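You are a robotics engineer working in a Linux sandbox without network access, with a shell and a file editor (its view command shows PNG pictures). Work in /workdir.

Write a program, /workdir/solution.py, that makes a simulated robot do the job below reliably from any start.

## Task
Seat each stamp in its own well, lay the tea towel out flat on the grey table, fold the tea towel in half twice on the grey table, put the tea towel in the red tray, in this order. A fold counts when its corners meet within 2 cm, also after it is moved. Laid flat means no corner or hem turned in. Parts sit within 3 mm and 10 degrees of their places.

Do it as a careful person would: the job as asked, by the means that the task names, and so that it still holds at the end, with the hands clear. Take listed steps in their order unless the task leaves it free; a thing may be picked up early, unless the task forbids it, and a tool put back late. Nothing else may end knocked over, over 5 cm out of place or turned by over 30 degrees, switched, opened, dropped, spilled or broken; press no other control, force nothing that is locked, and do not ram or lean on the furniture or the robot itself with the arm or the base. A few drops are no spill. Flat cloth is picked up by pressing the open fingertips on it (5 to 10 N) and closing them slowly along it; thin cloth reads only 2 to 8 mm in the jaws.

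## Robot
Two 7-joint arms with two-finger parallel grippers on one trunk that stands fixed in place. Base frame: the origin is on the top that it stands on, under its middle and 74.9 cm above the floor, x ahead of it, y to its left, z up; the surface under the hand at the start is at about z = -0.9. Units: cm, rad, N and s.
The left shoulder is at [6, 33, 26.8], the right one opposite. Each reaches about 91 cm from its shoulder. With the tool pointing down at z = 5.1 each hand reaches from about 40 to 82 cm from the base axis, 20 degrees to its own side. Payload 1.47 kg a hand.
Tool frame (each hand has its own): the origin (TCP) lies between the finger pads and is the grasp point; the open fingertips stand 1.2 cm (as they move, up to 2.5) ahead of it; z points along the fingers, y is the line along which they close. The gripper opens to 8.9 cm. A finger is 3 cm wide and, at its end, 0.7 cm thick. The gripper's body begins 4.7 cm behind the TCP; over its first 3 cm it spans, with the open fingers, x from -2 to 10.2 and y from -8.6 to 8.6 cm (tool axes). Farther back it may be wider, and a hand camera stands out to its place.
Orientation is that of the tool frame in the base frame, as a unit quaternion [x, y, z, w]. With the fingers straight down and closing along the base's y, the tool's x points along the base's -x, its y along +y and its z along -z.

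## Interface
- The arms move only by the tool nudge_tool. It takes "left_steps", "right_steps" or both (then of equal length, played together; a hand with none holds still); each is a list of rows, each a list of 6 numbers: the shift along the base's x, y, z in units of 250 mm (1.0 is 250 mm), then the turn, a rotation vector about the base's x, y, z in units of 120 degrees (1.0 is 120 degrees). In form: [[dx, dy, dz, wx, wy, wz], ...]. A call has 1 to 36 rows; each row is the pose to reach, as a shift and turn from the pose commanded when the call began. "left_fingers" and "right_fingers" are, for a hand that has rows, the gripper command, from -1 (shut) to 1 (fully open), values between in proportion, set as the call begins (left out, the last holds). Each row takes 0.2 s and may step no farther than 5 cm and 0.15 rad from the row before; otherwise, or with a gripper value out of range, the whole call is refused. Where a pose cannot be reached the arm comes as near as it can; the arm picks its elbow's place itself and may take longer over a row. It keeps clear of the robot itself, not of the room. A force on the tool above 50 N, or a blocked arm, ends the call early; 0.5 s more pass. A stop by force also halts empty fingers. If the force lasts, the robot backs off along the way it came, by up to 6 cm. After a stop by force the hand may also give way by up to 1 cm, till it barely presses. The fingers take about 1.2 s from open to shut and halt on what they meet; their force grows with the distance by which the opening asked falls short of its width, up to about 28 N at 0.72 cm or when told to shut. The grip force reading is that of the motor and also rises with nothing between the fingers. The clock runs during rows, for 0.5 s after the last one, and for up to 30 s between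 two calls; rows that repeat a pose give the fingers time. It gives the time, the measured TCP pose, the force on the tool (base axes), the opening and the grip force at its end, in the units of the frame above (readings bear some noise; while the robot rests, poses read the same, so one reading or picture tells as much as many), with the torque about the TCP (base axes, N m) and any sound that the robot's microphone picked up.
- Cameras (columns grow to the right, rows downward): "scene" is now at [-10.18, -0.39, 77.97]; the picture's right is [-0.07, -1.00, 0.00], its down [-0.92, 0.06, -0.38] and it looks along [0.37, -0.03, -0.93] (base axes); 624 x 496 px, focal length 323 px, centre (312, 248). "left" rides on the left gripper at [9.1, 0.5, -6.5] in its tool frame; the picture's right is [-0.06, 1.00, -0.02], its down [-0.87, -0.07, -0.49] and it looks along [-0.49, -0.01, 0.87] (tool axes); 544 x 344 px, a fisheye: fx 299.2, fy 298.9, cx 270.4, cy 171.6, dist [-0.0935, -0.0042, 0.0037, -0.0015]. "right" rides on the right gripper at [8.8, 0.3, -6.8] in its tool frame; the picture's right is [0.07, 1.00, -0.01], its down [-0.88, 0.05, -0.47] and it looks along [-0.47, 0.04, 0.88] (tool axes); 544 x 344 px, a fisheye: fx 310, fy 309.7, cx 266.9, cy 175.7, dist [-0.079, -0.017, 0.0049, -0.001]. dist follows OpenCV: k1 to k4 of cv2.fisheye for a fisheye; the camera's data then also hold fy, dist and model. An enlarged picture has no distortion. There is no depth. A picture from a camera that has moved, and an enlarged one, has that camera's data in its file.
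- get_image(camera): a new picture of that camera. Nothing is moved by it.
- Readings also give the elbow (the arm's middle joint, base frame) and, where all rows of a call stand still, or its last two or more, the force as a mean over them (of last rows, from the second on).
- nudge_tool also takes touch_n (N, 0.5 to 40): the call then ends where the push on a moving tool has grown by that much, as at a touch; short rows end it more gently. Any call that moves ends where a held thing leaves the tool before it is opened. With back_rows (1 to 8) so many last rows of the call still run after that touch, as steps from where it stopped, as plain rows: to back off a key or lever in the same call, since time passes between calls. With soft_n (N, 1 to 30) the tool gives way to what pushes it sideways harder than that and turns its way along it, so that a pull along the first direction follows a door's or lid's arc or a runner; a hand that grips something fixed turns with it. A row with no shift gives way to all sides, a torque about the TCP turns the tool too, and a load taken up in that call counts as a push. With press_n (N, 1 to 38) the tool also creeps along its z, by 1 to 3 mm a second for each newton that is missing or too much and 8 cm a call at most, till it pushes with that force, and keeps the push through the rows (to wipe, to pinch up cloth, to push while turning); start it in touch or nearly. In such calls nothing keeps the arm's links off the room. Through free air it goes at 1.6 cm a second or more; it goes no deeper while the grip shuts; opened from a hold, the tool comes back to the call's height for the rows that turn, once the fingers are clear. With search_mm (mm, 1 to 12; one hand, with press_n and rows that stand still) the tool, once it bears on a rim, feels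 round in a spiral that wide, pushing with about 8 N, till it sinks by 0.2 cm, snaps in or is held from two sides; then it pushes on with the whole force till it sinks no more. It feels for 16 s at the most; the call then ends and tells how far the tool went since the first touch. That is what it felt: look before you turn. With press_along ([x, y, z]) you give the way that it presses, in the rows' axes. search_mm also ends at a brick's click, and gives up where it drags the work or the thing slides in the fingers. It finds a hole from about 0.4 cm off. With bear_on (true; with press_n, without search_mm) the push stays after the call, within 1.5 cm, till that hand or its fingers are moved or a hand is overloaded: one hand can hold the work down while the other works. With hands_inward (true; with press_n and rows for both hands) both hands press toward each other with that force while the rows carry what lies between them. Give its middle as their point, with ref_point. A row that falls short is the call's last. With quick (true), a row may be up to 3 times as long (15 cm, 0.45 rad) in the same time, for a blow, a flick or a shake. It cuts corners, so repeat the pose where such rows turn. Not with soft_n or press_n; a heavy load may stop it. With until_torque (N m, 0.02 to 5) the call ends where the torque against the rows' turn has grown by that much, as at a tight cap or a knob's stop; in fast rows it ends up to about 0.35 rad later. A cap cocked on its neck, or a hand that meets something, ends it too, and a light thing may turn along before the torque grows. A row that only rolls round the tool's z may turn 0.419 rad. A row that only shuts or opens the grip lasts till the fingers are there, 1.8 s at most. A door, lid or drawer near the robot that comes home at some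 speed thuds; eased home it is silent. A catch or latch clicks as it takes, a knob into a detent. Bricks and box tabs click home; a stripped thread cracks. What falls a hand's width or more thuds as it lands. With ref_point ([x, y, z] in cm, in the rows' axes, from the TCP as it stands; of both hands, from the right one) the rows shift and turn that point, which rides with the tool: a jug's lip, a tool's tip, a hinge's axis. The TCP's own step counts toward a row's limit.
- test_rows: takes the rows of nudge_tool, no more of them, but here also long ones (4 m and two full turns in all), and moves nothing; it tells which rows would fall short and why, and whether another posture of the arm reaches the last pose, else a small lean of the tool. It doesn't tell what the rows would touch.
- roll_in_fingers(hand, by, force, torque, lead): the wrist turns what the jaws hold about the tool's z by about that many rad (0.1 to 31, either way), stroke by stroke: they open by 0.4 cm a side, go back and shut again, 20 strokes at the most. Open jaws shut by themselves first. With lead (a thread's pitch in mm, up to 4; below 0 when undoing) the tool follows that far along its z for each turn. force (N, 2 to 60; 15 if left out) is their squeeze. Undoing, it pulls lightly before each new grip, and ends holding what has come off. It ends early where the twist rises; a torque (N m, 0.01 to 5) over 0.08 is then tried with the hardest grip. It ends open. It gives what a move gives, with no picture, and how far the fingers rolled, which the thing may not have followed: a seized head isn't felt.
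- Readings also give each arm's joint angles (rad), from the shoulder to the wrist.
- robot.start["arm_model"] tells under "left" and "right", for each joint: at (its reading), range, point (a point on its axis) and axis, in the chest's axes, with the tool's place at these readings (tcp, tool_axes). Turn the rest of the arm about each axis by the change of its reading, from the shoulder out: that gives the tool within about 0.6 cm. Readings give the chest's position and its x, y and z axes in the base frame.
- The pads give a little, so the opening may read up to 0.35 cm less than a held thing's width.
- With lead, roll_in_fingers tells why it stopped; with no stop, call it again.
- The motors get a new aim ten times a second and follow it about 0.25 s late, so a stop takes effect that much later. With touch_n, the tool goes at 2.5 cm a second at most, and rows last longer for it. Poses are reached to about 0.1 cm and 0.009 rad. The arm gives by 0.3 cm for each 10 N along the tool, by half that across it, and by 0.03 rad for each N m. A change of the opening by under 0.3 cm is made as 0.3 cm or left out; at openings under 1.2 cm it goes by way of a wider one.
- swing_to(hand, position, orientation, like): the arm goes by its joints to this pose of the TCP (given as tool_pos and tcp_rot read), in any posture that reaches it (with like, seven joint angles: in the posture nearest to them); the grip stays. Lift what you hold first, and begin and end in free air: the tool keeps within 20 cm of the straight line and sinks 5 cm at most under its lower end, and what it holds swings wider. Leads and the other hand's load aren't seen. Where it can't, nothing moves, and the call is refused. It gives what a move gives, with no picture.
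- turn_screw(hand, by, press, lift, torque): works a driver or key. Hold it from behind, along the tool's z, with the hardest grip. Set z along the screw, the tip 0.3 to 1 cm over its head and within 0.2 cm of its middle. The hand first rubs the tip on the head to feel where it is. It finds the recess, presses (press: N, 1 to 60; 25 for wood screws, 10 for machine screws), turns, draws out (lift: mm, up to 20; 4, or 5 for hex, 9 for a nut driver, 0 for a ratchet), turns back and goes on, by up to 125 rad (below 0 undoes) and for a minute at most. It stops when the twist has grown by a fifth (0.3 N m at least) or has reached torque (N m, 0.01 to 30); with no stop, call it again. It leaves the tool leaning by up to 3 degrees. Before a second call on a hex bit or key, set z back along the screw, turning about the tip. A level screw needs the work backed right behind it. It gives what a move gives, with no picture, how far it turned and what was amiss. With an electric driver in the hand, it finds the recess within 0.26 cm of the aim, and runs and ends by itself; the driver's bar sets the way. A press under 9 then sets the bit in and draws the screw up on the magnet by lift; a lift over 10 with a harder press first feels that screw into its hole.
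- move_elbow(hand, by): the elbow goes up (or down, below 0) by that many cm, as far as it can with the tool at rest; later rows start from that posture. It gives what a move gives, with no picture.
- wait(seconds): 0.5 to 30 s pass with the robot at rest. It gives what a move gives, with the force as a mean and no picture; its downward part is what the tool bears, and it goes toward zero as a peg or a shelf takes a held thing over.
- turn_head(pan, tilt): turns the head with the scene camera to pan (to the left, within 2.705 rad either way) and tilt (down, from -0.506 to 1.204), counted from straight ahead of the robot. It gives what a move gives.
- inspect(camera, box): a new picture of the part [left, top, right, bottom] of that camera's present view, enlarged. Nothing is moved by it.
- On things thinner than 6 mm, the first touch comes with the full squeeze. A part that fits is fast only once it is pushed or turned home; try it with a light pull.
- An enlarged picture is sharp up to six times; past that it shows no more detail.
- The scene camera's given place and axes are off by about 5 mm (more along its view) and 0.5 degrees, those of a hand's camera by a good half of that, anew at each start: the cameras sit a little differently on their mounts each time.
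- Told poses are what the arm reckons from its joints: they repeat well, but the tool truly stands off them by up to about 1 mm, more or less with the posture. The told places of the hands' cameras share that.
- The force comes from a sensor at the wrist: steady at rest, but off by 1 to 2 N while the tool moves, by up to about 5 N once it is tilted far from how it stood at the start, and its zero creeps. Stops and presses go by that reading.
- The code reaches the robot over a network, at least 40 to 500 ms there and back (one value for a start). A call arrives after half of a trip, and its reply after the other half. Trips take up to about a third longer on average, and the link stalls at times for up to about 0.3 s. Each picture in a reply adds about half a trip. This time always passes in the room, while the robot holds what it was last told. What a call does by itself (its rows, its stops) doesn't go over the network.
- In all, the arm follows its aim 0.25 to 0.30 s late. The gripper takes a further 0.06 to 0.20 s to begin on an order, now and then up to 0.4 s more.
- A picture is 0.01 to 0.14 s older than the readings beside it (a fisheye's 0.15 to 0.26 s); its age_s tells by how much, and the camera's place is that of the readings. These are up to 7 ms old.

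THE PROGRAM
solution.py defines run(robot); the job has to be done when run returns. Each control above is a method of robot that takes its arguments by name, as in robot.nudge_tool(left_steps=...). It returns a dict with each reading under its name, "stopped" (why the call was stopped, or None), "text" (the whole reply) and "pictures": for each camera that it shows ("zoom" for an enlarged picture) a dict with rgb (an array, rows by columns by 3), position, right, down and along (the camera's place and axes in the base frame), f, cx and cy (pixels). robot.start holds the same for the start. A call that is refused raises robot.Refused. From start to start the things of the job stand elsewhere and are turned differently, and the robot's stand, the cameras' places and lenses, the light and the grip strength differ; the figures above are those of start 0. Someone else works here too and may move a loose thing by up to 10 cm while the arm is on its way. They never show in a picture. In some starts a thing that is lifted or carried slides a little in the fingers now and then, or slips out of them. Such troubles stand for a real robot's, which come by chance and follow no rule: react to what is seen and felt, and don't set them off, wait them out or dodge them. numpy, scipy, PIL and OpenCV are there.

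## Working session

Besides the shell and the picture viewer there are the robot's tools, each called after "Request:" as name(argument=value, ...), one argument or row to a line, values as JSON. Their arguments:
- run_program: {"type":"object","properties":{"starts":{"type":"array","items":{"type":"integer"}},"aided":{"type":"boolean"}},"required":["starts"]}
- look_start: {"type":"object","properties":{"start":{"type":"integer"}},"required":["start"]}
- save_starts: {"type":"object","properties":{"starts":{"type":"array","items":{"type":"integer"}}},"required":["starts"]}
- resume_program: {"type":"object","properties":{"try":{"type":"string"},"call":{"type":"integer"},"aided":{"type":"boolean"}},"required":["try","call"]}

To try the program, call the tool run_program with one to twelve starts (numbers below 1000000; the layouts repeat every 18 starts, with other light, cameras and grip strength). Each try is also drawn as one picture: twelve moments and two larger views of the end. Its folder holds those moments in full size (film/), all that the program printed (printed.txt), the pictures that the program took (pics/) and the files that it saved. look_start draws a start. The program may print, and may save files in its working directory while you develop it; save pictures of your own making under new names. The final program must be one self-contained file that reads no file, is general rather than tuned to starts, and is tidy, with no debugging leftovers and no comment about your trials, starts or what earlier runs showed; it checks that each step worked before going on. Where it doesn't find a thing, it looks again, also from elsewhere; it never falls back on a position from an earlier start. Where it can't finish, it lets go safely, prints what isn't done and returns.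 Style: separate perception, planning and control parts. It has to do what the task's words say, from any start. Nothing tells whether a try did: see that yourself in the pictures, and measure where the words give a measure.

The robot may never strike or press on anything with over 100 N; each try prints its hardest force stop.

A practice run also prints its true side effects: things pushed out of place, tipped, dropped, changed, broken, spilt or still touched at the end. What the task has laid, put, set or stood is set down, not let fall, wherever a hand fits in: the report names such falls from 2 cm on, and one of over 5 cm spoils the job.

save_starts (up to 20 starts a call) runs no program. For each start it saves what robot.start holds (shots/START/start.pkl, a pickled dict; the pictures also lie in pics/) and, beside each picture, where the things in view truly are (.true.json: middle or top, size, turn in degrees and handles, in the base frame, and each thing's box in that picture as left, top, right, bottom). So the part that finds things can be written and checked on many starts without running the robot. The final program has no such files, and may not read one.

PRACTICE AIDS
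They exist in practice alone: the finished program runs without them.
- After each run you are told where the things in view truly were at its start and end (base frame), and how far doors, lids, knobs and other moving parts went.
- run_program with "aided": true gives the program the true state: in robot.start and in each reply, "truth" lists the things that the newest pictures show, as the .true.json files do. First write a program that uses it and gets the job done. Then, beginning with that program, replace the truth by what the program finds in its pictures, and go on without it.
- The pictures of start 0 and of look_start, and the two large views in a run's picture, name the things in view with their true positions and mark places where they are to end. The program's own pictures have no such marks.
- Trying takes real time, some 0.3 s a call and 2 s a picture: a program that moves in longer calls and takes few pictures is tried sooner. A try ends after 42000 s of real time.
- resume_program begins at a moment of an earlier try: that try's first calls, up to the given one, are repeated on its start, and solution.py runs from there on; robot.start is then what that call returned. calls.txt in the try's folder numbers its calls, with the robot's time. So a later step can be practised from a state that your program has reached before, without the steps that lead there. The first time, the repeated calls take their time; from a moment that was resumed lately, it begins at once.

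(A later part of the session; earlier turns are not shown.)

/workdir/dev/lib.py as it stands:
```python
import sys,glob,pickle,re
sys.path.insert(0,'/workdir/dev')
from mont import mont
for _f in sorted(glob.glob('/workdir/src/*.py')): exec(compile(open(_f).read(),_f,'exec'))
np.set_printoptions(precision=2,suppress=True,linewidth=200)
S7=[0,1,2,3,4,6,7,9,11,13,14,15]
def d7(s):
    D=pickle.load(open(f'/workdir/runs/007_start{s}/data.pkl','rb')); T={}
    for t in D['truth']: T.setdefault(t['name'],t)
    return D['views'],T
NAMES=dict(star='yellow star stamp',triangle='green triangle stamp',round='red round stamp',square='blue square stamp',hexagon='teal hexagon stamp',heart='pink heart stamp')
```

Request:
run_program(
  starts=[96,97,98,99,100,101,102,103,104,105,106,107],
)

```text
start 96: the program ran to its end; ended at 1188 s after 747 calls; force stops 0; side effects: none; picture: runs/061_start96/film.png
truly, at the start (base frame, cm): yellow star stamp middle [47.6, -40.0, 1.9], turned -80.0 degrees; green triangle stamp middle [55.0, -26.2, 1.3], turned 37.0 degrees; red round stamp middle [45.0, -45.6, 1.9], turned 6.0 degrees; blue square stamp middle [44.6, -35.4, 1.9], turned -171.0 degrees; teal hexagon stamp middle [42.0, -25.0, 1.3], turned -167.0 degrees; pink heart stamp middle [54.6, -47.6, 1.3], turned -46.0 degrees; tea towel middle [36.6, 2.1, 1.5], its own corners [[22.9, -2.1, -0.5], [39.3, -3.5, -0.5], [46.2, 9.2, -0.5], [30.8, 5.7, -0.5]], 24% lying open; grey table top [21.7, -0.2, -0.6], turned -93.0 degrees; red tray top [41.6, 27.7, -0.2], turned -78.0 degrees; grey project board middle [40.0, -36.2, 0.0], turned 80.0 degrees; wooden stamp holder middle [33.5, -35.3, 1.1], turned 80.0 degrees; red tray middle [41.6, 27.7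, 0.9], turned 102.0 degrees
truly, at the end (base frame, cm): yellow star stamp middle [30.3, -40.2, 2.9], turned -59.0 degrees; green triangle stamp middle [30.1, -35.1, 2.9], turned 85.0 degrees; red round stamp middle [31.1, -29.9, 2.9], turned 8.0 degrees; blue square stamp middle [35.2, -40.7, 2.9], turned 174.0 degrees; teal hexagon stamp middle [35.6, -35.6, 2.9], turned -155.0 degrees; pink heart stamp middle [36.2, -30.4, 2.9], turned 84.0 degrees; tea towel middle [44.0, 28.5, 0.2], its own corners [[54.9, 22.3, 0.5], [55.5, 22.7, 0.0], [55.3, 22.8, 0.1], [55.1, 22.4, 0.4]], 25% lying open; grey table top [21.7, -0.2, -0.6], turned -93.0 degrees; red tray top [41.5, 27.8, -0.2], turned -79.0 degrees; red tray middle [41.5, 27.8, 0.9], turned 101.0 degrees; grey project board middle [40.1, -35.9, 0.0], turned 80.0 degrees; wooden stamp holder middle [33.1, -35.3, 1.1], turned 85.0 degrees
Starting over with the towel: a corner or a hem is turned in.
All steps are done.

start 97: the program ran to its end; ended at 1121 s after 679 calls; force stops 0; side effects: none; picture: runs/061_start97/film.png
truly, at the start (base frame, cm): yellow star stamp middle [44.4, -30.9, 1.7], turned -177.0 degrees; green triangle stamp middle [55.9, -26.2, 1.0], turned 146.0 degrees; red round stamp middle [43.6, -37.9, 1.7], turned -130.0 degrees; blue square stamp middle [54.2, -35.8, 1.7], turned 77.0 degrees; teal hexagon stamp middle [44.0, -42.8, 1.7], turned 8.0 degrees; pink heart stamp middle [51.0, -41.8, 1.7], turned 76.0 degrees; tea towel middle [31.4, -1.1, 1.5], its own corners [[18.7, -6.5, -0.7], [34.3, -5.1, -0.7], [39.2, 7.2, -0.7], [26.7, 3.7, -0.7]], 20% lying open; grey table top [20.1, -3.5, -0.8], turned -87.0 degrees; red tray top [39.9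, 23.5, -0.4], turned -104.0 degrees; wooden stamp holder middle [33.4, -39.0, 0.5], turned 98.0 degrees; grey project board middle [40.4, -38.0, -0.2], turned 98.0 degrees; red tray middle [39.9, 23.5, 0.6], turned 76.0 degrees
truly, at the end (base frame, cm): yellow star stamp middle [30.8, -44.8, 2.2], turned 170.0 degrees; green triangle stamp middle [29.7, -39.8, 2.2], turned 97.0 degrees; red round stamp middle [29.6, -34.6, 2.2], turned -128.0 degrees; blue square stamp middle [35.9, -44.0, 2.2], turned 97.0 degrees; teal hexagon stamp middle [35.1, -39.0, 2.2], turned 37.0 degrees; pink heart stamp middle [34.7, -33.9, 2.2], turned 97.0 degrees; tea towel middle [41.8, 23.5, 0.2], its own corners [[50.0, 13.4, 0.2], [49.8, 13.6, 0.3], [49.5, 13.6, 1.1], [49.9, 13.6, -0.1]], 26% lying open; grey table top [20.1, -3.5, -0.8], turned -87.0 degrees; red tray top [39.9, 23.8, -0.4], turned -103.0 degrees; red tray middle [39.9, 23.8, 0.6], turned 77.0 degrees; grey project board middle [40.1, -38.4, -0.2], turned 97.0 degrees; wooden stamp holder middle [32.7, -39.3, 0.5], turned 97.0 degrees
Starting over with the towel: the towel did not open.
All steps are done.

start 98: the program ran to its end; ended at 1104 s after 706 calls; force stops 0; side effects: none; picture: runs/061_start98/film.png
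truly, at the start (base frame, cm): yellow star stamp middle [42.7, -35.4, 2.4], turned 15.0 degrees; green triangle stamp middle [50.7, -36.9, 2.4], turned -59.0 degrees; red round stamp middle [40.7, -50.2, 2.4], turned 71.0 degrees; blue square stamp middle [52.8, -48.7, 2.4], turned -66.0 degrees; teal hexagon stamp middle [52.9, -41.2, 2.4], turned -31.0 degrees; pink heart stamp middle [42.9, -42.4, 2.4], turned 65.0 degrees; tea towel middle [35.5, -10.5, 1.9], its own corners [[22.3, -14.1, -0.1], [34.6, -16.2, 0.0], [44.3, -2.9, -0.1], [31.0, -3.8, 0.0]], 21% lying open; grey table top [21.2, -6.4, -0.2], turned -93.0 degrees; red tray top [42.2, 23.5, 0.2], turned -103.0 degrees; wooden stamp holder middle [32.5, -41.5, 1.5], turned 87.0 degrees; grey project board middle [39.6, -41.9, 0.3], turned 87.0 degrees; red tray middle [42.2, 23.5, 1.2], turned 77.0 degrees
truly, at the end (base frame, cm): yellow star stamp middle [29.6, -46.7, 3.4], turned 15.0 degrees; green triangle stamp middle [30.2, -40.8, 3.4], turned -33.0 degrees; red round stamp middle [30.2, -35.7, 3.4], turned 74.0 degrees; blue square stamp middle [35.3, -47.2, 3.4], turned -93.0 degrees; teal hexagon stamp middle [35.4, -41.5, 3.4], turned -32.0 degrees; pink heart stamp middle [35.8, -35.9, 3.4], turned 84.0 degrees; tea towel middle [43.9, 23.9, 0.9], its own corners [[52.1, 13.8, 1.2], [51.7, 13.9, 1.4], [50.6, 14.8, 2.3], [51.7, 13.6, 0.3]], 25% lying open; grey table top [21.2, -6.4, -0.2], turned -93.0 degrees; red tray top [42.1, 23.5, 0.2], turned -102.0 degrees; red tray middle [42.1, 23.5, 1.2], turned 78.0 degrees; grey project board middle [39.7, -41.9, 0.3], turned 87.0 degrees; wooden stamp holder middle [32.7, -41.4, 1.5], turned 87.0 degrees; dauber middle [52.4, 64.9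, 2.5], turned -93.0 degrees
Starting over with the towel: a corner or a hem is turned in.
All steps are done.

start 99: the program ran to its end; ended at 941 s after 570 calls; force stops 0; side effects: none; picture: runs/061_start99/film.png
truly, at the start (base frame, cm): yellow star stamp middle [48.2, -24.7, 2.1], turned 135.0 degrees; green triangle stamp middle [41.2, -26.3, 2.1], turned -85.0 degrees; red round stamp middle [41.3, -38.6, 2.1], turned -21.0 degrees; blue square stamp middle [48.0, -33.7, 2.1], turned 98.0 degrees; teal hexagon stamp middle [44.2, -20.2, 1.9], turned 154.0 degrees; pink heart stamp middle [51.8, -38.6, 2.1], turned 177.0 degrees; tea towel middle [40.8, 6.3, 1.6], its own corners [[27.7, 0.5, -0.3], [43.6, 2.3, -0.3], [49.1, 14.1, -0.3], [34.0, 6.7, 1.8]], 21% lying open; grey table top [19.3, 3.1, -0.4], turned -90.0 degrees; red tray top [42.4, 31.9, 0.0], turned -87.0 degrees; grey project board middle [38.2, -31.7, 0.2], turned 92.0 degrees; wooden stamp holder middle [31.3, -31.9, 1.0], turned 92.0 degrees; red tray middle [42.4, 31.9, 1.1], turned 93.0 degrees
truly, at the end (base frame, cm): yellow star stamp middle [28.4, -37.3, 2.7], turned 164.0 degrees; green triangle stamp middle [28.6, -31.3, 2.7], turned -29.0 degrees; red round stamp middle [28.2, -26.4, 2.7], turned -24.0 degrees; blue square stamp middle [33.6, -36.8, 2.7], turned 91.0 degrees; teal hexagon stamp middle [33.6, -31.5, 2.7], turned 151.0 degrees; pink heart stamp middle [33.6, -26.3, 2.7], turned 91.0 degrees; tea towel middle [43.8, 32.1, 0.5], its own corners [[54.1, 25.1, 0.9], [54.9, 25.0, 0.2], [54.6, 24.9, 0.4], [54.2, 25.5, 0.5]], 26% lying open; grey table top [19.3, 3.1, -0.4], turned -90.0 degrees; red tray top [42.3, 31.9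, 0.0], turned -86.0 degrees; red tray middle [42.3, 31.9, 1.1], turned 94.0 degrees; grey project board middle [37.9, -31.6, 0.2], turned 91.0 degrees; wooden stamp holder middle [31.0, -31.7, 1.0], turned 91.0 degrees
All steps are done.

start 100: the program ran to its end; ended at 1037 s after 563 calls; force stops 0; side effects: none; picture: runs/061_start100/film.png
truly, at the start (base frame, cm): yellow star stamp middle [60.6, -44.5, 1.6], turned 72.0 degrees; green triangle stamp middle [60.0, -30.2, 1.6], turned -23.0 degrees; red round stamp middle [51.4, -46.2, 1.6], turned -124.0 degrees; blue square stamp middle [57.8, -39.1, 1.6], turned -34.0 degrees; teal hexagon stamp middle [52.4, -29.2, 1.6], turned -177.0 degrees; pink heart stamp middle [49.3, -36.0, 1.6], turned 121.0 degrees; tea towel middle [38.3, -5.8, 1.1], its own corners [[25.5, -11.7, -0.7], [41.1, -10.2, -0.7], [46.4, 2.0, -0.7], [30.9, -7.3, 2.4]], 23% lying open; grey table top [23.0, -2.7, -0.8], turned -86.0 degrees; red tray top [43.1, 31.4, -0.4], turned -85.0 degrees; wooden stamp holder middle [38.4, -35.7, 0.4], turned 86.0 degrees; grey project board middle [45.7, -36.2, -0.3], turned 86.0 degrees; red tray middle [43.1, 31.4, 0.8], turned 95.0 degrees
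truly, at the end (base frame, cm): yellow star stamp middle [34.8, -40.3, 2.1], turned 86.0 degrees; green triangle stamp middle [35.5, -34.7, 2.1], turned -34.0 degrees; red round stamp middle [35.6, -30.0, 2.1], turned -129.0 degrees; blue square stamp middle [40.0, -40.6, 2.1], turned -4.0 degrees; teal hexagon stamp middle [40.4, -35.5, 2.1], turned -153.0 degrees; pink heart stamp middle [40.9, -30.4, 2.1], turned 86.0 degrees; tea towel middle [45.9, 31.5, 0.0], its own corners [[56.2, 24.8, 0.7], [56.9, 24.7, -0.3], [56.6, 24.8, -0.1], [56.4, 25.1, 0.5]], 26% lying open; grey table top [23.0, -2.7, -0.8], turned -86.0 degrees; red tray top [43.0, 31.4, -0.4], turned -86.0 degrees; red tray middle [43.0, 31.4, 0.8], turned 94.0 degrees; grey project board middle [45.6, -36.1, -0.3], turned 86.0 degrees; wooden stamp holder middle [37.9, -35.3, 0.4], turned 86.0 degrees
All steps are done.

start 101: the program ran to its end; ended at 974 s after 547 calls; force stops 0; side effects: none; picture: runs/061_start101/film.png
truly, at the start (base frame, cm): yellow star stamp middle [49.7, -28.1, 1.8], turned -87.0 degrees; green triangle stamp middle [57.1, -26.5, 1.2], turned -95.0 degrees; red round stamp middle [53.4, -33.3, 1.8], turned -140.0 degrees; blue square stamp middle [58.0, -39.8, 1.5], turned -6.0 degrees; teal hexagon stamp middle [45.0, -46.0, 1.8], turned -116.0 degrees; pink heart stamp middle [52.8, -46.5, 1.8], turned -138.0 degrees; tea towel middle [40.4, 1.9, 1.1], its own corners [[26.6, -3.9, -0.8], [42.4, -3.5, -0.8], [48.3, 9.5, -0.8], [38.3, 7.2, -0.8]], 24% lying open; grey table top [21.0, -2.4, -0.9], turned -89.0 degrees; red tray top [40.6, 27.5, -0.5], turned -88.0 degrees; wooden stamp holder middle [33.3, -38.5, 0.7],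 turned 97.0 degrees; grey project board middle [40.6, -37.6, -0.4], turned 97.0 degrees; red tray middle [40.6, 27.5, 0.6], turned 92.0 degrees
truly, at the end (base frame, cm): yellow star stamp middle [30.8, -44.6, 2.7], turned -119.0 degrees; green triangle stamp middle [30.3, -39.2, 2.7], turned -143.0 degrees; red round stamp middle [29.0, -33.0, 2.7], turned -137.0 degrees; blue square stamp middle [36.3, -43.8, 2.5], turned 6.0 degrees; teal hexagon stamp middle [35.5, -38.1, 2.5], turned -143.0 degrees; pink heart stamp middle [34.8, -32.4, 2.5], turned 97.0 degrees; tea towel middle [42.4, 27.8, 0.0], its own corners [[52.7, 20.3, 0.8], [52.5, 19.8, -0.4], [52.5, 19.9, -0.2], [52.6, 20.7, 0.6]], 26% lying open; grey table top [21.0, -2.4, -0.9], turned -89.0 degrees; red tray top [40.9, 27.6, -0.5], turned -88.0 degrees; red tray middle [40.9, 27.6, 0.6], turned 92.0 degrees; grey project board middle [39.9, -37.5, -0.4], turned 97.0 degrees; wooden stamp holder middle [32.6, -38.4, 0.7], turned 97.0 degrees
All steps are done.

start 102: the program ran to its end; ended at 1120 s after 564 calls; force stops 0; side effects: none; picture: runs/061_start102/film.png
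truly, at the start (base frame, cm): yellow star stamp middle [43.6, -39.9, 1.9], turned -104.0 degrees; green triangle stamp middle [41.3, -45.0, 1.9], turned 110.0 degrees; red round stamp middle [52.2, -32.1, 1.9], turned -37.0 degrees; blue square stamp middle [44.5, -32.2, 1.9], turned -144.0 degrees; teal hexagon stamp middle [42.1, -25.1, 1.4], turned -91.0 degrees; pink heart stamp middle [52.1, -46.2, 1.9], turned -150.0 degrees; tea towel middle [32.8, -1.4, 1.5], its own corners [[19.0, -5.0, -0.4], [34.6, -5.8, -0.4], [42.3, 4.7, -0.4], [25.2, -0.3, 3.3]], 21% lying open; grey table top [19.5, -2.0, -0.5], turned -89.0 degrees; red tray top [38.7, 29.9, -0.1], turned -80.0 degrees; grey project board middle [39.7, -37.2, 0.0], turned 90.0 degrees; wooden stamp holder middle [32.7, -37.2, 0.7], turned 90.0 degrees
truly, at the end (base frame, cm): yellow star stamp middle [30.5, -42.5, 2.5], turned -127.0 degrees; green triangle stamp middle [29.9, -37.2, 2.5], turned 90.0 degrees; red round stamp middle [30.4, -31.8, 2.5], turned -39.0 degrees; blue square stamp middle [35.6, -42.4, 2.5], turned 179.0 degrees; teal hexagon stamp middle [35.6, -37.1, 2.5], turned -91.0 degrees; pink heart stamp middle [35.8, -31.9, 2.5], turned 89.0 degrees; tea towel middle [40.2, 30.8, 0.4], its own corners [[51.2, 25.0, 0.9], [51.8, 24.4, 0.2], [51.4, 24.9, 0.3], [51.1, 25.3, 0.7]], 26% lying open; grey table top [19.5, -2.0, -0.5], turned -89.0 degrees; red tray top [38.6, 30.2, -0.1], turned -80.0 degrees; red tray middle [38.6, 30.2, 1.0], turned 100.0 degrees; grey project board middle [39.9, -37.2, 0.0], turned 90.0 degrees; wooden stamp holder middle [33.0, -37.1, 0.7], turned 90.0 degrees
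All steps are done.

start 103: the program ran to its end; ended at 810 s after 508 calls; force stops 0; side effects: none; picture: runs/061_start103/film.png
truly, at the start (base frame, cm): yellow star stamp middle [49.1, -45.7, 1.8], turned 59.0 degrees; green triangle stamp middle [54.8, -34.2, 1.3], turned 81.0 degrees; red round stamp middle [42.9, -51.0, 1.7], turned -143.0 degrees; blue square stamp middle [47.1, -37.9, 1.8], turned 73.0 degrees; teal hexagon stamp middle [44.0, -32.1, 1.8], turned 153.0 degrees; pink heart stamp middle [42.3, -38.6, 1.8], turned 48.0 degrees; tea towel middle [35.1, -4.3, 1.5], its own corners [[21.5, -7.3, -0.6], [34.2, -10.3, -0.6], [43.0, 4.0, -0.6], [28.8, -4.9, 4.6]], 20% lying open; grey table top [21.9, -3.3, -0.7], turned -95.0 degrees; red tray top [45.7, 23.0, -0.3], turned -87.0 degrees; wooden stamp holder middle [30.3, -40.1, 0.6], turned 90.0 degrees; grey project board middle [37.4, -40.1, -0.2], turned 90.0 degrees; red tray middle [45.7, 23.0, 0.9], turned 93.0 degrees
truly, at the end (base frame, cm): yellow star stamp middle [27.5, -45.8, 2.5], turned 91.0 degrees; green triangle stamp middle [27.0, -40.1, 2.5], turned 90.0 degrees; red round stamp middle [27.6, -34.5, 2.5], turned -140.0 degrees; blue square stamp middle [33.2, -45.7, 2.5], turned 90.0 degrees; teal hexagon stamp middle [33.1, -40.2, 2.5], turned 151.0 degrees; pink heart stamp middle [33.3, -34.6, 2.5], turned 90.0 degrees; tea towel middle [48.5, 23.3, 0.1], its own corners [[58.7, 16.2, 0.5], [59.1, 16.2, -0.2], [58.9, 16.0, -0.1], [59.0, 16.4, 0.1]], 26% lying open; grey table top [21.9, -3.3, -0.7], turned -95.0 degrees; red tray top [45.7, 23.0, -0.3], turned -87.0 degrees; red tray middle [45.7, 23.0, 0.9], turned 93.0 degrees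; grey project board middle [37.5, -40.1, -0.2], turned 90.0 degrees; wooden stamp holder middle [30.4, -40.2, 0.6], turned 90.0 degrees; dauber middle [54.8, 67.3, 1.9], turned -95.0 degrees
All steps are done.

start 104: the program ran to its end; ended at 929 s after 524 calls; force stops 0; side effects: none; picture: runs/061_start104/film.png
truly, at the start (base frame, cm): yellow star stamp middle [52.0, -43.4, 1.9], turned 55.0 degrees; green triangle stamp middle [57.9, -30.7, 1.6], turned -86.0 degrees; red round stamp middle [47.4, -36.3, 1.9], turned 131.0 degrees; blue square stamp middle [44.8, -45.6, 1.9], turned 125.0 degrees; teal hexagon stamp middle [44.6, -25.6, 1.6], turned -101.0 degrees; pink heart stamp middle [59.1, -43.7, 1.3], turned -51.0 degrees; tea towel middle [37.9, -5.7, 1.8], its own corners [[24.2, -10.5, -0.4], [37.0, -12.1, -0.4], [45.7, 2.8, -0.4], [30.7, -5.2, 2.7]], 21% lying open; grey table top [20.7, -3.6, -0.5], turned -87.0 degrees; red tray top [42.4, 28.7, -0.1], turned -81.0 degrees; wooden stamp holder middle [35.5, -37.3, 0.8], turned 93.0 degrees; grey project board middle [42.2, -36.9, 0.0], turned 93.0 degrees
truly, at the end (base frame, cm): yellow star stamp middle [31.8, -41.5, 2.5], turned 22.0 degrees; green triangle stamp middle [31.7, -36.3, 2.5], turned -26.0 degrees; red round stamp middle [31.2, -31.6, 2.5], turned 132.0 degrees; blue square stamp middle [36.7, -41.4, 2.5], turned 95.0 degrees; teal hexagon stamp middle [36.4, -36.4, 2.5], turned -87.0 degrees; pink heart stamp middle [36.2, -31.3, 2.5], turned 96.0 degrees; tea towel middle [43.9, 28.3, 0.2], its own corners [[55.4, 22.8, 0.5], [54.5, 22.9, 0.0], [55.3, 23.2, 0.0], [55.4, 22.9, 0.1]], 26% lying open; grey table top [20.7, -3.6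, -0.5], turned -87.0 degrees; red tray top [42.5, 28.8, -0.1], turned -82.0 degrees; red tray middle [42.5, 28.8, 1.0], turned 98.0 degrees; grey project board middle [40.9, -36.1, 0.0], turned 93.0 degrees; wooden stamp holder middle [34.0, -36.5, 0.8], turned 93.0 degrees
All steps are done.

start 105: the program ran to its end; ended at 897 s after 564 calls; force stops 0; side effects: none; picture: runs/061_start105/film.png
truly, at the start (base frame, cm): yellow star stamp middle [46.9, -37.9, 1.7], turned -151.0 degrees; green triangle stamp middle [38.2, -45.7, 1.7], turned 178.0 degrees; red round stamp middle [47.9, -31.8, 1.7], turned 8.0 degrees; blue square stamp middle [53.9, -25.6, 1.1], turned 77.0 degrees; teal hexagon stamp middle [41.2, -42.7, 1.7], turned 38.0 degrees; pink heart stamp middle [48.6, -45.3, 1.7], turned 43.0 degrees; tea towel middle [38.5, -3.6, 1.1], its own corners [[25.8, -8.2, -0.7], [42.1, -8.1, -0.7], [46.7, 4.8, -0.7], [31.6, 3.5, -0.5]], 24% lying open; grey table top [18.8, 0.0, -0.8], turned -91.0 degrees; red tray top [43.5, 27.6, -0.4], turned -90.0 degrees; wooden stamp holder middle [31.9, -34.7, 0.5], turned 83.0 degrees; grey project board middle [38.6, -35.6, -0.3], turned 83.0 degrees; red tray middle [43.5, 27.6, 0.8], turned 90.0 degrees
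truly, at the end (base frame, cm): yellow star stamp middle [28.8, -39.7, 2.3], turned -134.0 degrees; green triangle stamp middle [29.6, -34.9, 2.3], turned -158.0 degrees; red round stamp middle [30.0, -29.1, 2.3], turned 8.0 degrees; blue square stamp middle [33.8, -40.3, 2.3], turned 82.0 degrees; teal hexagon stamp middle [34.6, -35.0, 2.3], turned 24.0 degrees; pink heart stamp middle [35.4, -29.7, 2.3], turned 83.0 degrees; tea towel middle [45.4, 27.0, 0.2], its own corners [[55.3, 19.3, 0.7], [55.6, 19.7, -0.3], [56.0, 20.3, -0.2], [55.6, 19.8, -0.1]], 25% lying open; grey table top [18.8, 0.0, -0.8], turned -91.0 degrees; red tray top [43.6, 27.5, -0.4], turned -90.0 degrees; red tray middle [43.6, 27.5, 0.8], turned 90.0 degrees; grey project board middle [38.7, -35.6, -0.3], turned 82.0 degrees; wooden stamp holder middle [32.0, -34.7, 0.5], turned 82.0 degrees
All steps are done.

start 106: the program ran to its end; ended at 1109 s after 648 calls; force stops 0; side effects: none; picture: runs/061_start106/film.png
truly, at the start (base frame, cm): yellow star stamp middle [46.0, -41.1, 2.3], turned 118.0 degrees; green triangle stamp middle [42.7, -36.0, 2.3], turned 154.0 degrees; red round stamp middle [52.4, -43.7, 2.3], turned -18.0 degrees; blue square stamp middle [56.4, -40.3, 2.3], turned 103.0 degrees; teal hexagon stamp middle [49.7, -26.3, 2.3], turned -96.0 degrees; pink heart stamp middle [41.1, -28.1, 2.3], turned 161.0 degrees; tea towel middle [34.6, -4.0, 1.9], its own corners [[21.7, -10.0, -0.1], [37.7, -8.4, -0.1], [43.3, 2.9, -0.1], [28.1, -4.6, 3.3]], 22% lying open; grey table top [19.1, -4.5, -0.2], turned -87.0 degrees; red tray top [38.0, 28.6, 0.2], turned -90.0 degrees; wooden stamp holder middle [33.4, -39.8, 1.1], turned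 109.0 degrees; grey project board middle [40.0, -37.6, 0.3], turned 109.0 degrees
truly, at the end (base frame, cm): yellow star stamp middle [32.5, -45.9, 2.9], turned 109.0 degrees; green triangle stamp middle [30.5, -40.9, 2.9], turned 109.0 degrees; red round stamp middle [29.2, -35.6, 2.9], turned -20.0 degrees; blue square stamp middle [37.8, -44.1, 2.9], turned 109.0 degrees; teal hexagon stamp middle [36.0, -39.0, 2.9], turned -71.0 degrees; pink heart stamp middle [34.4, -33.8, 2.9], turned 109.0 degrees; tea towel middle [40.3, 28.9, 0.6], its own corners [[50.5, 21.1, 1.0], [50.5, 20.9, 0.3], [50.3, 21.2, 0.5], [50.4, 21.5, 0.6]], 26% lying open; grey table top [19.1, -4.5, -0.2], turned -87.0 degrees; red tray top [38.1, 28.9, 0.2], turned -91.0 degrees; red tray middle [38.1, 28.9, 1.3], turned 89.0 degrees; grey project board middle [40.1, -37.6, 0.3], turned 109.0 degrees; wooden stamp holder middle [33.5, -39.9, 1.1], turned 109.0 degrees
All steps are done.

start 107: the program ran to its end; ended at 829 s after 640 calls; force stops 1, the hardest at 92 N; side effects: none; picture: runs/061_start107/film.png
truly, at the start (base frame, cm): yellow star stamp middle [39.5, -33.1, 2.3], turned 146.0 degrees; green triangle stamp middle [44.7, -28.4, 2.3], turned 178.0 degrees; red round stamp middle [40.1, -41.2, 2.3], turned -111.0 degrees; blue square stamp middle [46.7, -32.9, 2.3], turned 48.0 degrees; teal hexagon stamp middle [39.5, -26.8, 2.3], turned -6.0 degrees; pink heart stamp middle [47.8, -41.5, 2.3], turned 1.0 degrees; tea towel middle [33.4, -1.1, 1.8], its own corners [[19.2, -5.0, 0.0], [35.4, -5.3, 0.0], [43.9, 4.4, 0.0], [29.3, 3.8, 6.0]], 22% lying open; grey table top [18.1, 1.3, -0.1], turned -90.0 degrees; red tray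 top [36.9, 32.5, 0.3], turned -92.0 degrees; wooden stamp holder middle [30.3, -33.6, 1.2], turned 95.0 degrees; grey project board middle [36.8, -33.0, 0.4], turned 95.0 degrees
truly, at the end (base frame, cm): yellow star stamp middle [28.9, -38.0, 2.9], turned 166.0 degrees; green triangle stamp middle [27.9, -32.8, 2.9], turned 94.0 degrees; red round stamp middle [32.1, -32.9, 2.7], turned -82.0 degrees; blue square stamp middle [33.9, -37.5, 2.9], turned 4.0 degrees; teal hexagon stamp middle [48.2, -27.8, 2.3], turned -10.0 degrees; pink heart stamp middle [33.4, -27.5, 2.9], turned 93.0 degrees; tea towel middle [33.4, -1.1, 1.8], its own corners [[19.2, -5.0, 0.0], [35.4, -5.3, 0.0], [43.9, 4.4, 0.0], [29.3, 3.8, 6.0]], 22% lying open; grey table top [18.1, 1.3, -0.1], turned -90.0 degrees; red tray top [36.9, 32.5, 0.3], turned -92.0 degrees; grey project board middle [37.8, -32.2, 0.4], turned 94.0 degrees; red tray middle [36.9, 32.5, 1.4], turned 88.0 degrees; wooden stamp holder middle [31.1, -32.6, 1.2], turned 94.0 degrees
Gave up: not seated: round, hexagon.
Not done: seat the stamps, lay the towel out flat, fold it once, fold it again, put it in the tray.
```

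```bash
cd /workdir; cp -r src src_061; cut -c1-230 runs/061_start107/log.txt | head -90; cat dev/t21.py
```

```text
[14 t=18] TABLE -0.15 Box(centre=array([17.96,  0.57]), size=array([ 79.  , 129.12]), yaw=np.float64(-0.003999999999999726))
[45 t=65] CAMS {'right': [0.109, 0.043, -0.309, -0.002, -0.004, -0.002], 'left': [0.359, -0.025, 0.362, 0.008, -0.001, 0.003]}
[60 t=82] PICK triangle [ 44.77 -27.9    1.65] 1.49
[63 t=91] SEAT True [0.01 0.   0.45]
[83 t=113] PICK star [ 39.68 -33.07   1.67] 1.49
[86 t=120] SEAT True [ 0.12 -0.    0.46]
[106 t=142] PICK round [ 40.1  -41.29   1.65] 1.44
[107 t=144]   STOP stopped in row 11 (right hand): the held thing left the tool; the commanded pose is now the measured one
[107 t=144] SETBACK stopped in row 11 (right hand): the held thing left the tool; the commanded pose is now the measured one ['_seat', '_carry', '_move', 'move']
[133 t=174] PICK square [ 46.66 -32.92   1.66] 1.49
[136 t=181] SEAT True [0.08 0.01 0.48]
[163 t=215] PICK heart [ 47.88 -41.35   1.68] 1.49
[166 t=223] SEAT True [0.01 0.03 0.43]
[192 t=254] PICK hexagon [ 39.58 -26.88   1.68] 1.49
[217 t=284] SETBACK the stamp has moved ['run', '_place', '_pick']
[242 t=313] PICK hexagon [ 45.79 -29.77   1.68] 1.49
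[267 t=343] SETBACK the stamp has moved ['run', '_place', '_pick']
[316 t=406] PICK hexagon [ 42.33 -34.73   1.58] 1.49
[408 t=537] SETBACK the stamp has gone ['run', '_place', '_pick']
[433 t=567] PICK triangle [ 42.8  -30.56   1.73] 1.49
[437 t=583]   STOP stopped in row 2 (right hand): it sank and bears again, or is held from two sides; the commanded pose is now the measured one
[437 t=583] SEAT True [-0.3   0.04  0.38]
[464 t=614] PICK hexagon [ 47.48 -28.65   1.63] 1.49
[492 t=650] SETBACK the stamp is not in the fingers ['_place', '_pick', '_check_hold']
[518 t=680] PICK hexagon [ 42.32 -32.18   1.56] 1.44
[544 t=712]   STOP stopped in row 9 (right hand): the force on the tool passed its limit at 92 N (the readings are from after the stop); the commanded pose is now the measured one
[544 t=712] SETBACK stopped in row 9 (right hand): the force on the tool passed its limit at 92 N (the readings are from after the stop); the commanded pose is now the measured one ['_pick', '_move', 'move']
[569 t=742] PICK hexagon [ 47.86 -28.     1.66] 1.49
[594 t=772] SETBACK the stamp has moved ['run', '_place', '_pick']
[619 t=801] PICK hexagon [ 43.25 -32.03   1.75] 1.49
[638 t=824] SETBACK not seated: round, hexagon ['run', 'work', 'run']
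[638 t=824] HOME
[640 t=829] END
"""t21.py run:start:n,... cols width : chosen views with true corners"""
import sys; sys.path.insert(0,'dev')
from lib import *
import vw
ims=[]; w=int(sys.argv[3])
for item in sys.argv[1].split(','):
    r,s,n=item.split(':'); d=vw.dirs(r,s)[0]
    p=[p for p in vw.load(d) if p['n']<=int(n)][-1]
    v=View(vw.dec(p)); im=v.rgb[...,::-1]; k=w/im.shape[1]
    im=cv2.resize(im,(w,int(im.shape[0]*k)),interpolation=cv2.INTER_AREA)
    t=p['truth'].get('tea towel')
    if t:
        for i,q in enumerate(v.project(np.array(t['own_corners']))*k):
            if np.abs(q).max()<3000:
                q=tuple(int(a) for a in q); cv2.circle(im,q,2,(0,0,0),-1); cv2.putText(im,str(i),(q[0]+3,q[1]-3),0,0.45,(0,0,0),1)
    cv2.putText(im,f"{r} s{s} {p['n']} {p['cam'][0]} {p['tag']}",(3,12),0,0.42,(255,0,255),1);ims.append(im)
mont(ims,'out/m.png',int(sys.argv[2]))
```

```bash
cd /workdir; cat src/c_stamps.py src/f_plan.py
```

```text
# ======================================================================================
# Perception: stamps and wells
# ======================================================================================

class Shape:
    """The outline of a well of the usual size, about the axis of its stamp's knob."""

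    def __init__(self, name, polygon, symmetry, colour):
        self.name, self.period, self.colour = name, 2 * np.pi / symmetry, np.array(colour)
        self.perimeter = norm(polygon - np.roll(polygon, 1, 0)).sum()
        self.area = abs(cross(polygon, np.roll(polygon, 1, 0)).sum()) / 2
        inside = cv2.fillPoly(np.zeros((801, 801), np.uint8), [np.int32(polygon[:, ::-1] * 1600 + 6400)], 1, shift=4)
        field = ndi.distance_transform_edt(1 - inside) - ndi.distance_transform_edt(inside) + inside
        self._field = ndi.gaussian_filter(field / 100, 1.5)

    def distance(self, points):
        """How far the points lie outside the outline."""
        return ndi.map_coordinates(self._field, np.moveaxis(points * 100 + 400, -1, 0), order=1, mode="nearest")


def regular(radii):
    return direction(np.arange(len(radii)) * 2 * np.pi / len(radii)) * np.array(radii)[:, None]


HALF_HEART = np.array([[1.94, 0], [0.11, 1.65], [-0.71, 1.96], [-1.43, 1.66], [-1.77, 0.97], [-1.59, 0.37], [-1.24, 0]])
SHAPES = (
    Shape("round", regular([1.8] * 48), 48, (0.36, 0.8)),
    Shape("triangle", regular([2.32] * 3), 3, (0.15, -0.33)),
    Shape("star", regular([2.11, 1.17] * 5), 5, (0.66, 0.1)),
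    Shape("heart", np.vstack([HALF_HEART, HALF_HEART[-2:0:-1] * (1, -1)]), 1, (0.07, 0.35)),
    Shape("hexagon", regular([2.024] * 6), 6, (-0.27, -0.48)),
    Shape("square", regular([2.213] * 4), 4, (-0.46, -0.24)),
)
WOOD = np.array([0.46, 0.22])
OTHER_COLOURS = [WOOD, (0.62, 0.36), (0.26, 0.2), (0.0, 0.0)]
PLAY = 0.07           # a stamp's outline lies this far inside that of its well
BASE_HEIGHT = 1.25    # from a stamp's foot to its coloured face
KNOB_HEIGHT = 2.55    # from there to its top
WELL_DEPTH = 0.72
HOLDER_SIZE = np.array([11.7, 17.1])

Sighting = namedtuple("Sighting", "camera points")
Toppled = namedtuple("Toppled", "score knob yaw")


class Face(namedtuple("Face", "centre yaw lean scale support")):
    """Where a well's mouth or a stamp's coloured face is, and the share of its outline that was seen."""

    @property
    def axes(self):
        return tool_axes(self.yaw, self.lean) * (1, -1, -1)

    @property
    def up(self):
        return self.axes[:, 2]

    def meet(self, camera, points):
        """Where the lines of sight through the points meet the face's plane."""
        sight, up = points - camera, self.up
        return camera + sight * ((self.centre - camera) @ up / (sight @ up))[..., None]

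    def misses(self, shape, sighting, play):
        own = (self.meet(*sighting) - self.centre) @ self.axes[:, :2]
        return (shape.distance(own / self.scale) + play) * self.scale


def match_face(shape, sighting, scale, play, reach):
    """A first guess at the level face whose outline passes through most of the points."""
    points = sighting.points[::1 + len(sighting.points) // 90]
    middle = np.array(cv2.minEnclosingCircle(points[:, :2].astype(np.float32))[0])
    ticks = np.arange(-reach, reach + 0.01, 0.1)
    centres = middle + np.stack(np.meshgrid(ticks, ticks), -1).reshape(-1, 2)
    yaws = np.arange(0, shape.period, 0.09)
    misses = np.array([shape.distance(turned(points[:, :2] - centres[:, None], -yaw) / scale) + play for yaw in yaws])
    scores = (np.exp(-(misses / 0.1) ** 2) - 0.5 * (misses > 0.2)).sum(-1)
    i, j = np.unravel_index(scores.argmax(), scores.shape)
    return Face(at(centres[j], points[0, 2]), yaws[i], np.zeros(2), scale, 0.0)


def fit_face(shape, sightings, guess, play, height=0.001, lean=0.001, scale=0.001):
    """Refine a guess on outlines seen from one or more places; the last three are its uncertainties."""
    def face(v):
        return Face(guess.centre + v[:3], guess.yaw + v[3], guess.lean + v[4:6], guess.scale + v[6], 0.0)

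    def misses(v):
        return np.concatenate([face(v).misses(shape, sighting, play) for sighting in sightings])

    def residuals(v, tolerance):
        m = misses(v)
        return np.r_[m / np.hypot(1, m / tolerance) / 0.06, v / (9, 9, height, 0.3, lean, lean, scale)]

    values = np.zeros(7)
    for tolerance in (0.12, 0.04):
        values = least_squares(residuals, values, args=(tolerance,), method="lm", max_nfev=400, xtol=1e-5).x
    seen = (np.abs(misses(values)) < 0.035).sum() * 0.05 / len(sightings)
    return face(values)._replace(support=seen / shape.perimeter / guess.scale)


def find_holder(plan, allowed):
    """The outline of the wooden holder, or None."""
    warm = allowed & plan.seen & (plan.yellow > 0.15) & (plan.red > 0.09) & (plan.red < 0.37)
    wood = largest(plan.opened(plan.closed(warm, 0.3), 0.3))
    wood = largest(plan.opened(ndi.binary_fill_holes(plan.closed(wood, 1.6)), 3.5))
    return Box.around(plan.xy[wood]) if plan.area(wood) > 80 else None


def board_under(holder):
    """The board is nearly as grey as the table, but its cleats keep the holder at its near end."""
    return Box(holder.centre + 7.3 * direction(holder.yaw), np.array([33.0, 21.4]), holder.yaw)


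def find_wells(plan, holder=None):
    """The empty wells that are in full view, by shape: in the holder's top if that is known, else level."""
    warm = plan.shown & (plan.yellow + plan.red > 0.2)
    top = ndi.maximum_filter(plan.blurred(plan.light * warm, 0.3), int(4.5 / plan.cell))
    wood = plan.grown(warm & (plan.light > 0.6 * top), -0.1)
    level = plan.blurred(plan.light * wood, 0.5) / (plan.blurred(wood, 0.5) + 1e-9)
    dark = plan.shown & (warm | ~plan.seen) & ((plan.light < 0.74 * level) | ~plan.grown(wood, 0.5))
    wells = {}
    for part in plan.parts(plan.opened(dark, 0.06), 5, 15):
        sighting = Sighting(plan.view.position, at(plan.outline(part, 0.05), plan.z))
        fits = []
        for shape in SHAPES:
            scale = np.sqrt(plan.area(part) / shape.area)
            if 0.85 < scale < 1.15:
                guess = match_face(shape, sighting, scale, plan.cell / 2, 0.2)
                fits.append((np.abs(guess.misses(shape, sighting, plan.cell / 2)).mean(), shape, guess))
        if fits:
            _, shape, guess = min(fits, key=lambda fit: fit[0])
            if holder:
                guess = guess._replace(centre=holder.meet(sighting.camera, guess.centre), lean=holder.lean)
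            well = fit_face(shape, [sighting], guess, plan.cell / 2, scale=0.1)
            if well.support > 0.7 and np.abs(well.misses(shape, sighting, plan.cell / 2)).mean() < 0.05:
                wells[shape] = well
    return wells


def colour_classes(plan):
    """For each cell the index of the nearest colour: those of the stamps first, then wood and the rest."""
    colours = [shape.colour for shape in SHAPES] + OTHER_COLOURS
    nearest = np.argmin([np.hypot(plan.yellow - yellow, plan.red - red) for yellow, red in colours], 0)
    return np.where(plan.seen, nearest, -1)


def bare_wood(plan):
    return plan.opened(plan.seen & (plan.yellow > 0.22) & (plan.red > 0.05) & (plan.red < 0.42), 0.3)


def clear_of_towel(plan, allowed):
    """The towel's print has the stamps' colours, but cream around it."""
    cream = plan.opened(allowed & plan.seen & (plan.yellow > 0.05) & (plan.yellow < 0.22) & (np.abs(plan.red) < 0.08), 0.25)
    cloth = plan.opened(ndi.binary_fill_holes(plan.closed(cream, 3.0)), 1.5)
    return allowed & ~plan.grown(cloth, 1.5)


def clear_of_stamps(plan, allowed, stamps):
    return np.all([allowed] + [norm(plan.xy - plan.view.slide(face.centre, plan.z)[:2]) > 2.5 for face in stamps.values()], 0)


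def find_stamps(plan, allowed, scale, known):
    """The known stamps, and those of the others that stand upright in a wide view."""
    classes, likely = colour_classes(plan), allowed & (plan.blurred(bare_wood(plan), 1.0) > 0.03)
    stamps = dict(known)
    for shape in (shape for shape in SHAPES if shape not in known):
        strength = plan.opened(classes == SHAPES.index(shape), 0.15) * unlike_wood(plan, shape) ** 2
        strength = (plan.blurred(strength, 1.1) - plan.blurred(strength, 2.5)) * clear_of_stamps(plan, likely, stamps)
        for _ in range(6):
            if strength.max() < 0.0015 or shape in stamps:
                break
            place = plan.xy[np.unravel_index(strength.argmax(), strength.shape)]
            strength[norm(plan.xy - place) < 3] = 0
            sighting = sight_stamp(Plan(plan.view, at(place, plan.z), 3.5, 0.04, plan.grey, False), shape)
            if sighting:
                face = fit_face(shape, [sighting], match_face(shape, sighting, scale, PLAY, 0.8), PLAY, lean=0.1, scale=0.03)
                if face.support > 0.28 and np.mean(face.misses(shape, sighting, PLAY) > 0.4) < 0.3:
                    stamps[shape] = face
    return stamps


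def find_toppled(plan, allowed):
    """On grey ground a stamp on its side shows as a wooden T. Gives its knob's end and heading, or None."""
    ticks = np.arange(-int(3.8 / plan.cell), int(3.8 / plan.cell) + 1) * plan.cell
    around = np.stack(np.meshgrid(ticks, ticks, indexing="ij"), -1)
    wood, yaws, scores = np.float32(allowed & bare_wood(plan)), np.arange(0, 2 * np.pi, 0.13), []
    for yaw in yaws:
        along, across = np.moveaxis(turned(around, -yaw), -1, 0)
        inside = (along > -2.7) & (along < 0.6) & (np.abs(across) < np.where(along < -1.4, 1.7, 0.8))
        scores.append(cv2.filter2D(wood, -1, (inside - 0.5) * (norm(around) < 3.8)) * plan.cell ** 2)
    i, *cell = np.unravel_index(np.argmax(scores), np.shape(scores))
    return Toppled(np.max(scores), plan.xy[tuple(cell)] + 0.7 * direction(yaws[i]), yaws[i]) if np.max(scores) > 1.7 else None


def find_rubber(plans, stamps):
    """The same on wood, from views all round: the farther behind it a camera is, the more of its red rubber it sees."""
    areas, middles = [], []
    for plan in plans:
        red = clear_of_stamps(plan, clear_of_towel(plan, plan.seen), stamps) & (plan.red > 0.42)
        cells = plan.xy[largest(plan.opened(red, 0.08))]
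        areas.append(len(cells) * plan.cell ** 2)
        middles.append(cells.sum(0) / max(len(cells), 1))
    if sum(areas) < 1.5:
        return None
    rubber, weights = np.average(middles, 0, np.square(areas)), np.sqrt(np.add(areas, 0.2))
    slopes = np.array([(at(rubber, plan.z) - plan.view.position) / (plan.view.position[2] - plan.z) for plan in plans])
    yaw = heading(np.linalg.lstsq(slopes * weights[:, None], areas * weights, rcond=None)[0])
    return Toppled(sum(areas), rubber + 3.5 * direction(yaw), yaw)


def unlike_wood(plan, shape):
    return (np.dstack([plan.yellow, plan.red]) - WOOD) @ unit(shape.colour - WOOD)


def sight_stamp(plan, shape):
    """The outline of what is seen of the stamp's coloured face, or None."""
    rough = plan.opened(colour_classes(plan) == SHAPES.index(shape), 0.08)
    if plan.area(rough) < 0.6:
        return None
    purity, colours = unlike_wood(plan, shape), plan.blurred(np.dstack([plan.yellow, plan.red]), 0.015)
    own = np.median(colours[rough & (purity >= np.sort(purity[rough])[-int(1.5 / plan.cell ** 2):][0])], 0)
    backdrop = np.percentile(colours[plan.seen], 65, axis=0)
    mask = plan.seen & ((colours - backdrop) @ unit(own - backdrop) > 0.4 * norm(own - backdrop))
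    mask &= np.any([norm(colours - gloss * own) < (0.09 + 0.11 * norm(own)) * gloss ** 2 for gloss in (1.0, 0.85, 0.72)], 0)
    parts = plan.parts(plan.opened(plan.closed(mask, 0.03), 0.05), 0.25)
    if not parts:
        return None
    return Sighting(plan.view.position, at(np.vstack([plan.outline(part, 0.05) for part in parts]), plan.z))


def locate_stamp(shape, sightings, scale):
    """The stamp's face, with its height and lean, from two or more sightings that agree; else None."""
    if len(sightings) < 2 or None in sightings:
        return None
    guesses = [match_face(shape, sighting, scale, PLAY, 0.6) for sighting in sightings]
    levels = [fit_face(shape, sightings, guess, PLAY, height=0.5, scale=0.01) for guess in guesses]
    level = max(levels, key=lambda fit: fit.support)
    starts = [level] + [level._replace(lean=0.2 * direction(way * np.pi / 2)) for way in range(4)]
    leant = [fit_face(shape, sightings, start, PLAY, height=0.5, lean=0.3, scale=0.01) for start in starts]
    face = max(leant, key=lambda fit: fit.support)
    if norm(face.lean) < 0.1 or face.support < 1.12 * level.support:
        face = level
    agreeing = sum(np.mean(np.abs(face.misses(shape, sighting, PLAY)) < 0.05) > 0.25 for sighting in sightings)
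    return face if agreeing > 1 else None


def sits_in_well(face, holder):
    """Within the holder's outline a stamp can be level and this low only in a well."""
    ahead, aside, height = (face.centre - holder.centre) @ holder.axes / holder.scale
    return abs(ahead) < 5 and abs(aside) < 8 and abs(height - BASE_HEIGHT + WELL_DEPTH + 0.1) < 0.35 and norm(face.lean) < 0.15


def calibrate(sightings, known):
    """From wells seen in several views of one camera: its error on its mount, and where the wells are if not known."""
    shapes = list(known) or [shape for shape in SHAPES if sum(shape in wells for _, wells in sightings) > 1]
    marks = [(view, shapes.index(shape), view.project(well.centre))
             for view, wells in sightings for shape, well in wells.items() if shape in shapes]

    def residuals(v):
        places = v[6:].reshape(-1, 3)
        misses = [(view.corrected(v[:6]).project(places[i]) - pixel) / view.focal / 0.0015 for view, i, pixel in marks]
        strays = [(place - sure) / 0.03 for place, sure in zip(places, known.values())]
        return np.r_[np.ravel(misses), np.ravel(strays), v[:3] / 0.25, v[3:6] / 0.005]

    start = list(known.values()) or [np.mean([wells[shape].centre for _, wells in sightings if shape in wells], 0)
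                                     for shape in shapes]
    fit = least_squares(residuals, np.r_[np.zeros(6), np.ravel(start)])
    return fit.x[:6], dict(zip(shapes, fit.x[6:].reshape(-1, 3))), np.sqrt(np.mean(fit.fun ** 2))


def holder_face(places, sightings, error):
    """The holder's top, through the mouths of its wells."""
    points = np.array(list(places.values()))
    spread = points - points.mean(0)
    slope = np.linalg.solve(spread[:, :2].T @ spread[:, :2] + np.eye(2), spread[:, :2].T @ spread[:, 2])
    scales = [well.scale * (view.corrected(error).position - places[shape])[2] / (view.position - well.centre)[2]
              for view, wells in sightings for shape, well in wells.items() if shape in places]
    return Face(points.mean(0), 0.0, slope, np.median(scales), 1.0)


# ======================================================================================
# Planning
# ======================================================================================

CAMERA = np.array([9.0, 0.0, -6.7])       # about where a hand's camera sits in its tool frame
GRASP_HEIGHT = TIP + 0.55                 # of the TCP over a stamp's face
# The distance, yaw and lean of the views of the wells by which each hand's camera is measured.
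WELL_VIEWS = {"right": ((25, -1.7, (0, 0)), (22, 0, (0, 0.45)), (19, 0, (0, 0)), (32, 0, (-0.4, 0)),
                        (22, 0, (0, -0.45)), (25, 1.7, (0, 0))),
              "left": ((22, 0, (0, -0.42)), (32, -1.3, (0, -0.58)))}


def viewpoint(hand, target, distance, slant, yaw=0.0, lean=(0.0, 0.0)):
    """The pose from which the hand's camera sees the target, slant rad off the fingers' direction."""
    sight = CAMERA + distance * np.array([-np.sin(slant), 0.0, np.cos(slant)])
    position = target - tool_axes(yaw, lean) @ sight
    for _ in range(6):
        position = (position + target - tool_axes(yaw, lean + reach_lean(hand, position)) @ sight) / 2
    return Pose(position, yaw, lean)


def free_spot(plan, free, near, enough=6.0):
    """A point with free table all around it, close to near."""
    room = ndi.distance_transform_edt(np.pad(free, 1))[1:-1, 1:-1] * plan.cell
    room = np.minimum(room, enough) - 0.1 * norm(plan.xy - near)
    return plan.xy[np.unravel_index(room.argmax(), room.shape)]


def spare_place(plan, on_table, near):
    """Free ground for a stamp, with room to its right for a hand that lies on its side."""
    grey = plan.closed(plan.seen & (np.abs(plan.yellow + 0.04) < 0.08) & (np.abs(plan.red) < 0.08), 0.3)
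    inside = plan.grown(on_table, -5)
    beside = sum(plan.sample(inside & bare_wood(plan), plan.xy - (0, by)) for by in (4, 8, 12))
    return free_spot(plan, inside & grey & (beside == 0), near, 4.5)


class Hold(namedtuple("Hold", "hand offset axes")):
    """The tool's position and axes as seen from the face of the stamp that it holds."""

    def pose(self, face, rise=0.0):
        """The tool's pose that has the stamp at face, or so much above it."""
        return exact_pose(self.hand, face.centre + face.axes @ (self.offset + rise * UP), face.axes @ self.axes)

    def face(self, position, axes, scale):
        """Where the stamp is while the tool stands so."""
        own = axes @ self.axes.T
        return Face(position - own @ self.offset, *yaw_and_lean(own * (1, -1, -1)), scale, 0.0)


def plan_hold(hand, shape, stamp, goal):
    """A hold that turns the wrist least and leaves the arm room at both ends, and which like yaw counts."""
    turn = wrap(goal.yaw - stamp.yaw, shape.period)
    yaw = turn - np.clip(turn, -1.9, 1.9)
    needs = []
    for face, own in ((goal, yaw), (stamp, yaw - turn)):
        wanted = reach_lean(hand, at(face.centre[:2] - 24 * face.lean, 9.0))
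        needs.append(np.clip(wanted @ direction(own), -0.25, 0.25))
    lean = direction(yaw) * max(needs, key=abs)
    hold = Hold(hand, GRASP_HEIGHT * UP, goal.axes.T @ tool_axes(yaw, goal.lean + lean))
    return hold, stamp._replace(yaw=goal.yaw - turn)


def low_detour(start, goal, knobs):
    """The turning point of a short way that takes a stamp past all knobs, or None."""
    ticks = np.arange(-12, 12.1, 1.0)
    turns = (start + goal) / 2 + np.stack(np.meshgrid(ticks, ticks), -1).reshape(-1, 2)
    turns = turns[turns[:, 0] >= min(start[0], goal[0])]
    shares = np.linspace(0, 1, 30)[:, None, None]
    ways = np.concatenate([start + (turns - start) * shares, goal + (turns - goal) * shares])
    room = np.min([np.full(len(turns), 4.4)] + [norm(ways - knob).min(0) for knob in knobs], 0)
    best = np.argmax(room - 0.02 * (norm(turns - start) + norm(turns - goal)))
    return turns[best] if room[best] > 3.6 else None


def knobs_around(shape, stamps):
    return [face.centre[:2] for other, face in stamps.items() if other is not shape]


def awkwardness(shape, stamps, wells, holder):
    """Ranks the stamps: first a toppled one, then those that can be carried low, and near wells before far ones."""
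    if shape not in stamps:
        return -1, 0.0
    if shape not in wells:
        return 2, norm(stamps[shape].centre - holder.centre)
    hemmed_in = low_detour(stamps[shape].centre[:2], wells[shape].centre[:2], knobs_around(shape, stamps)) is None
    ahead, aside = (wells[shape].centre - holder.centre) @ holder.axes[:, :2]
    return int(hemmed_in), ahead + 0.3 * abs(aside)
```

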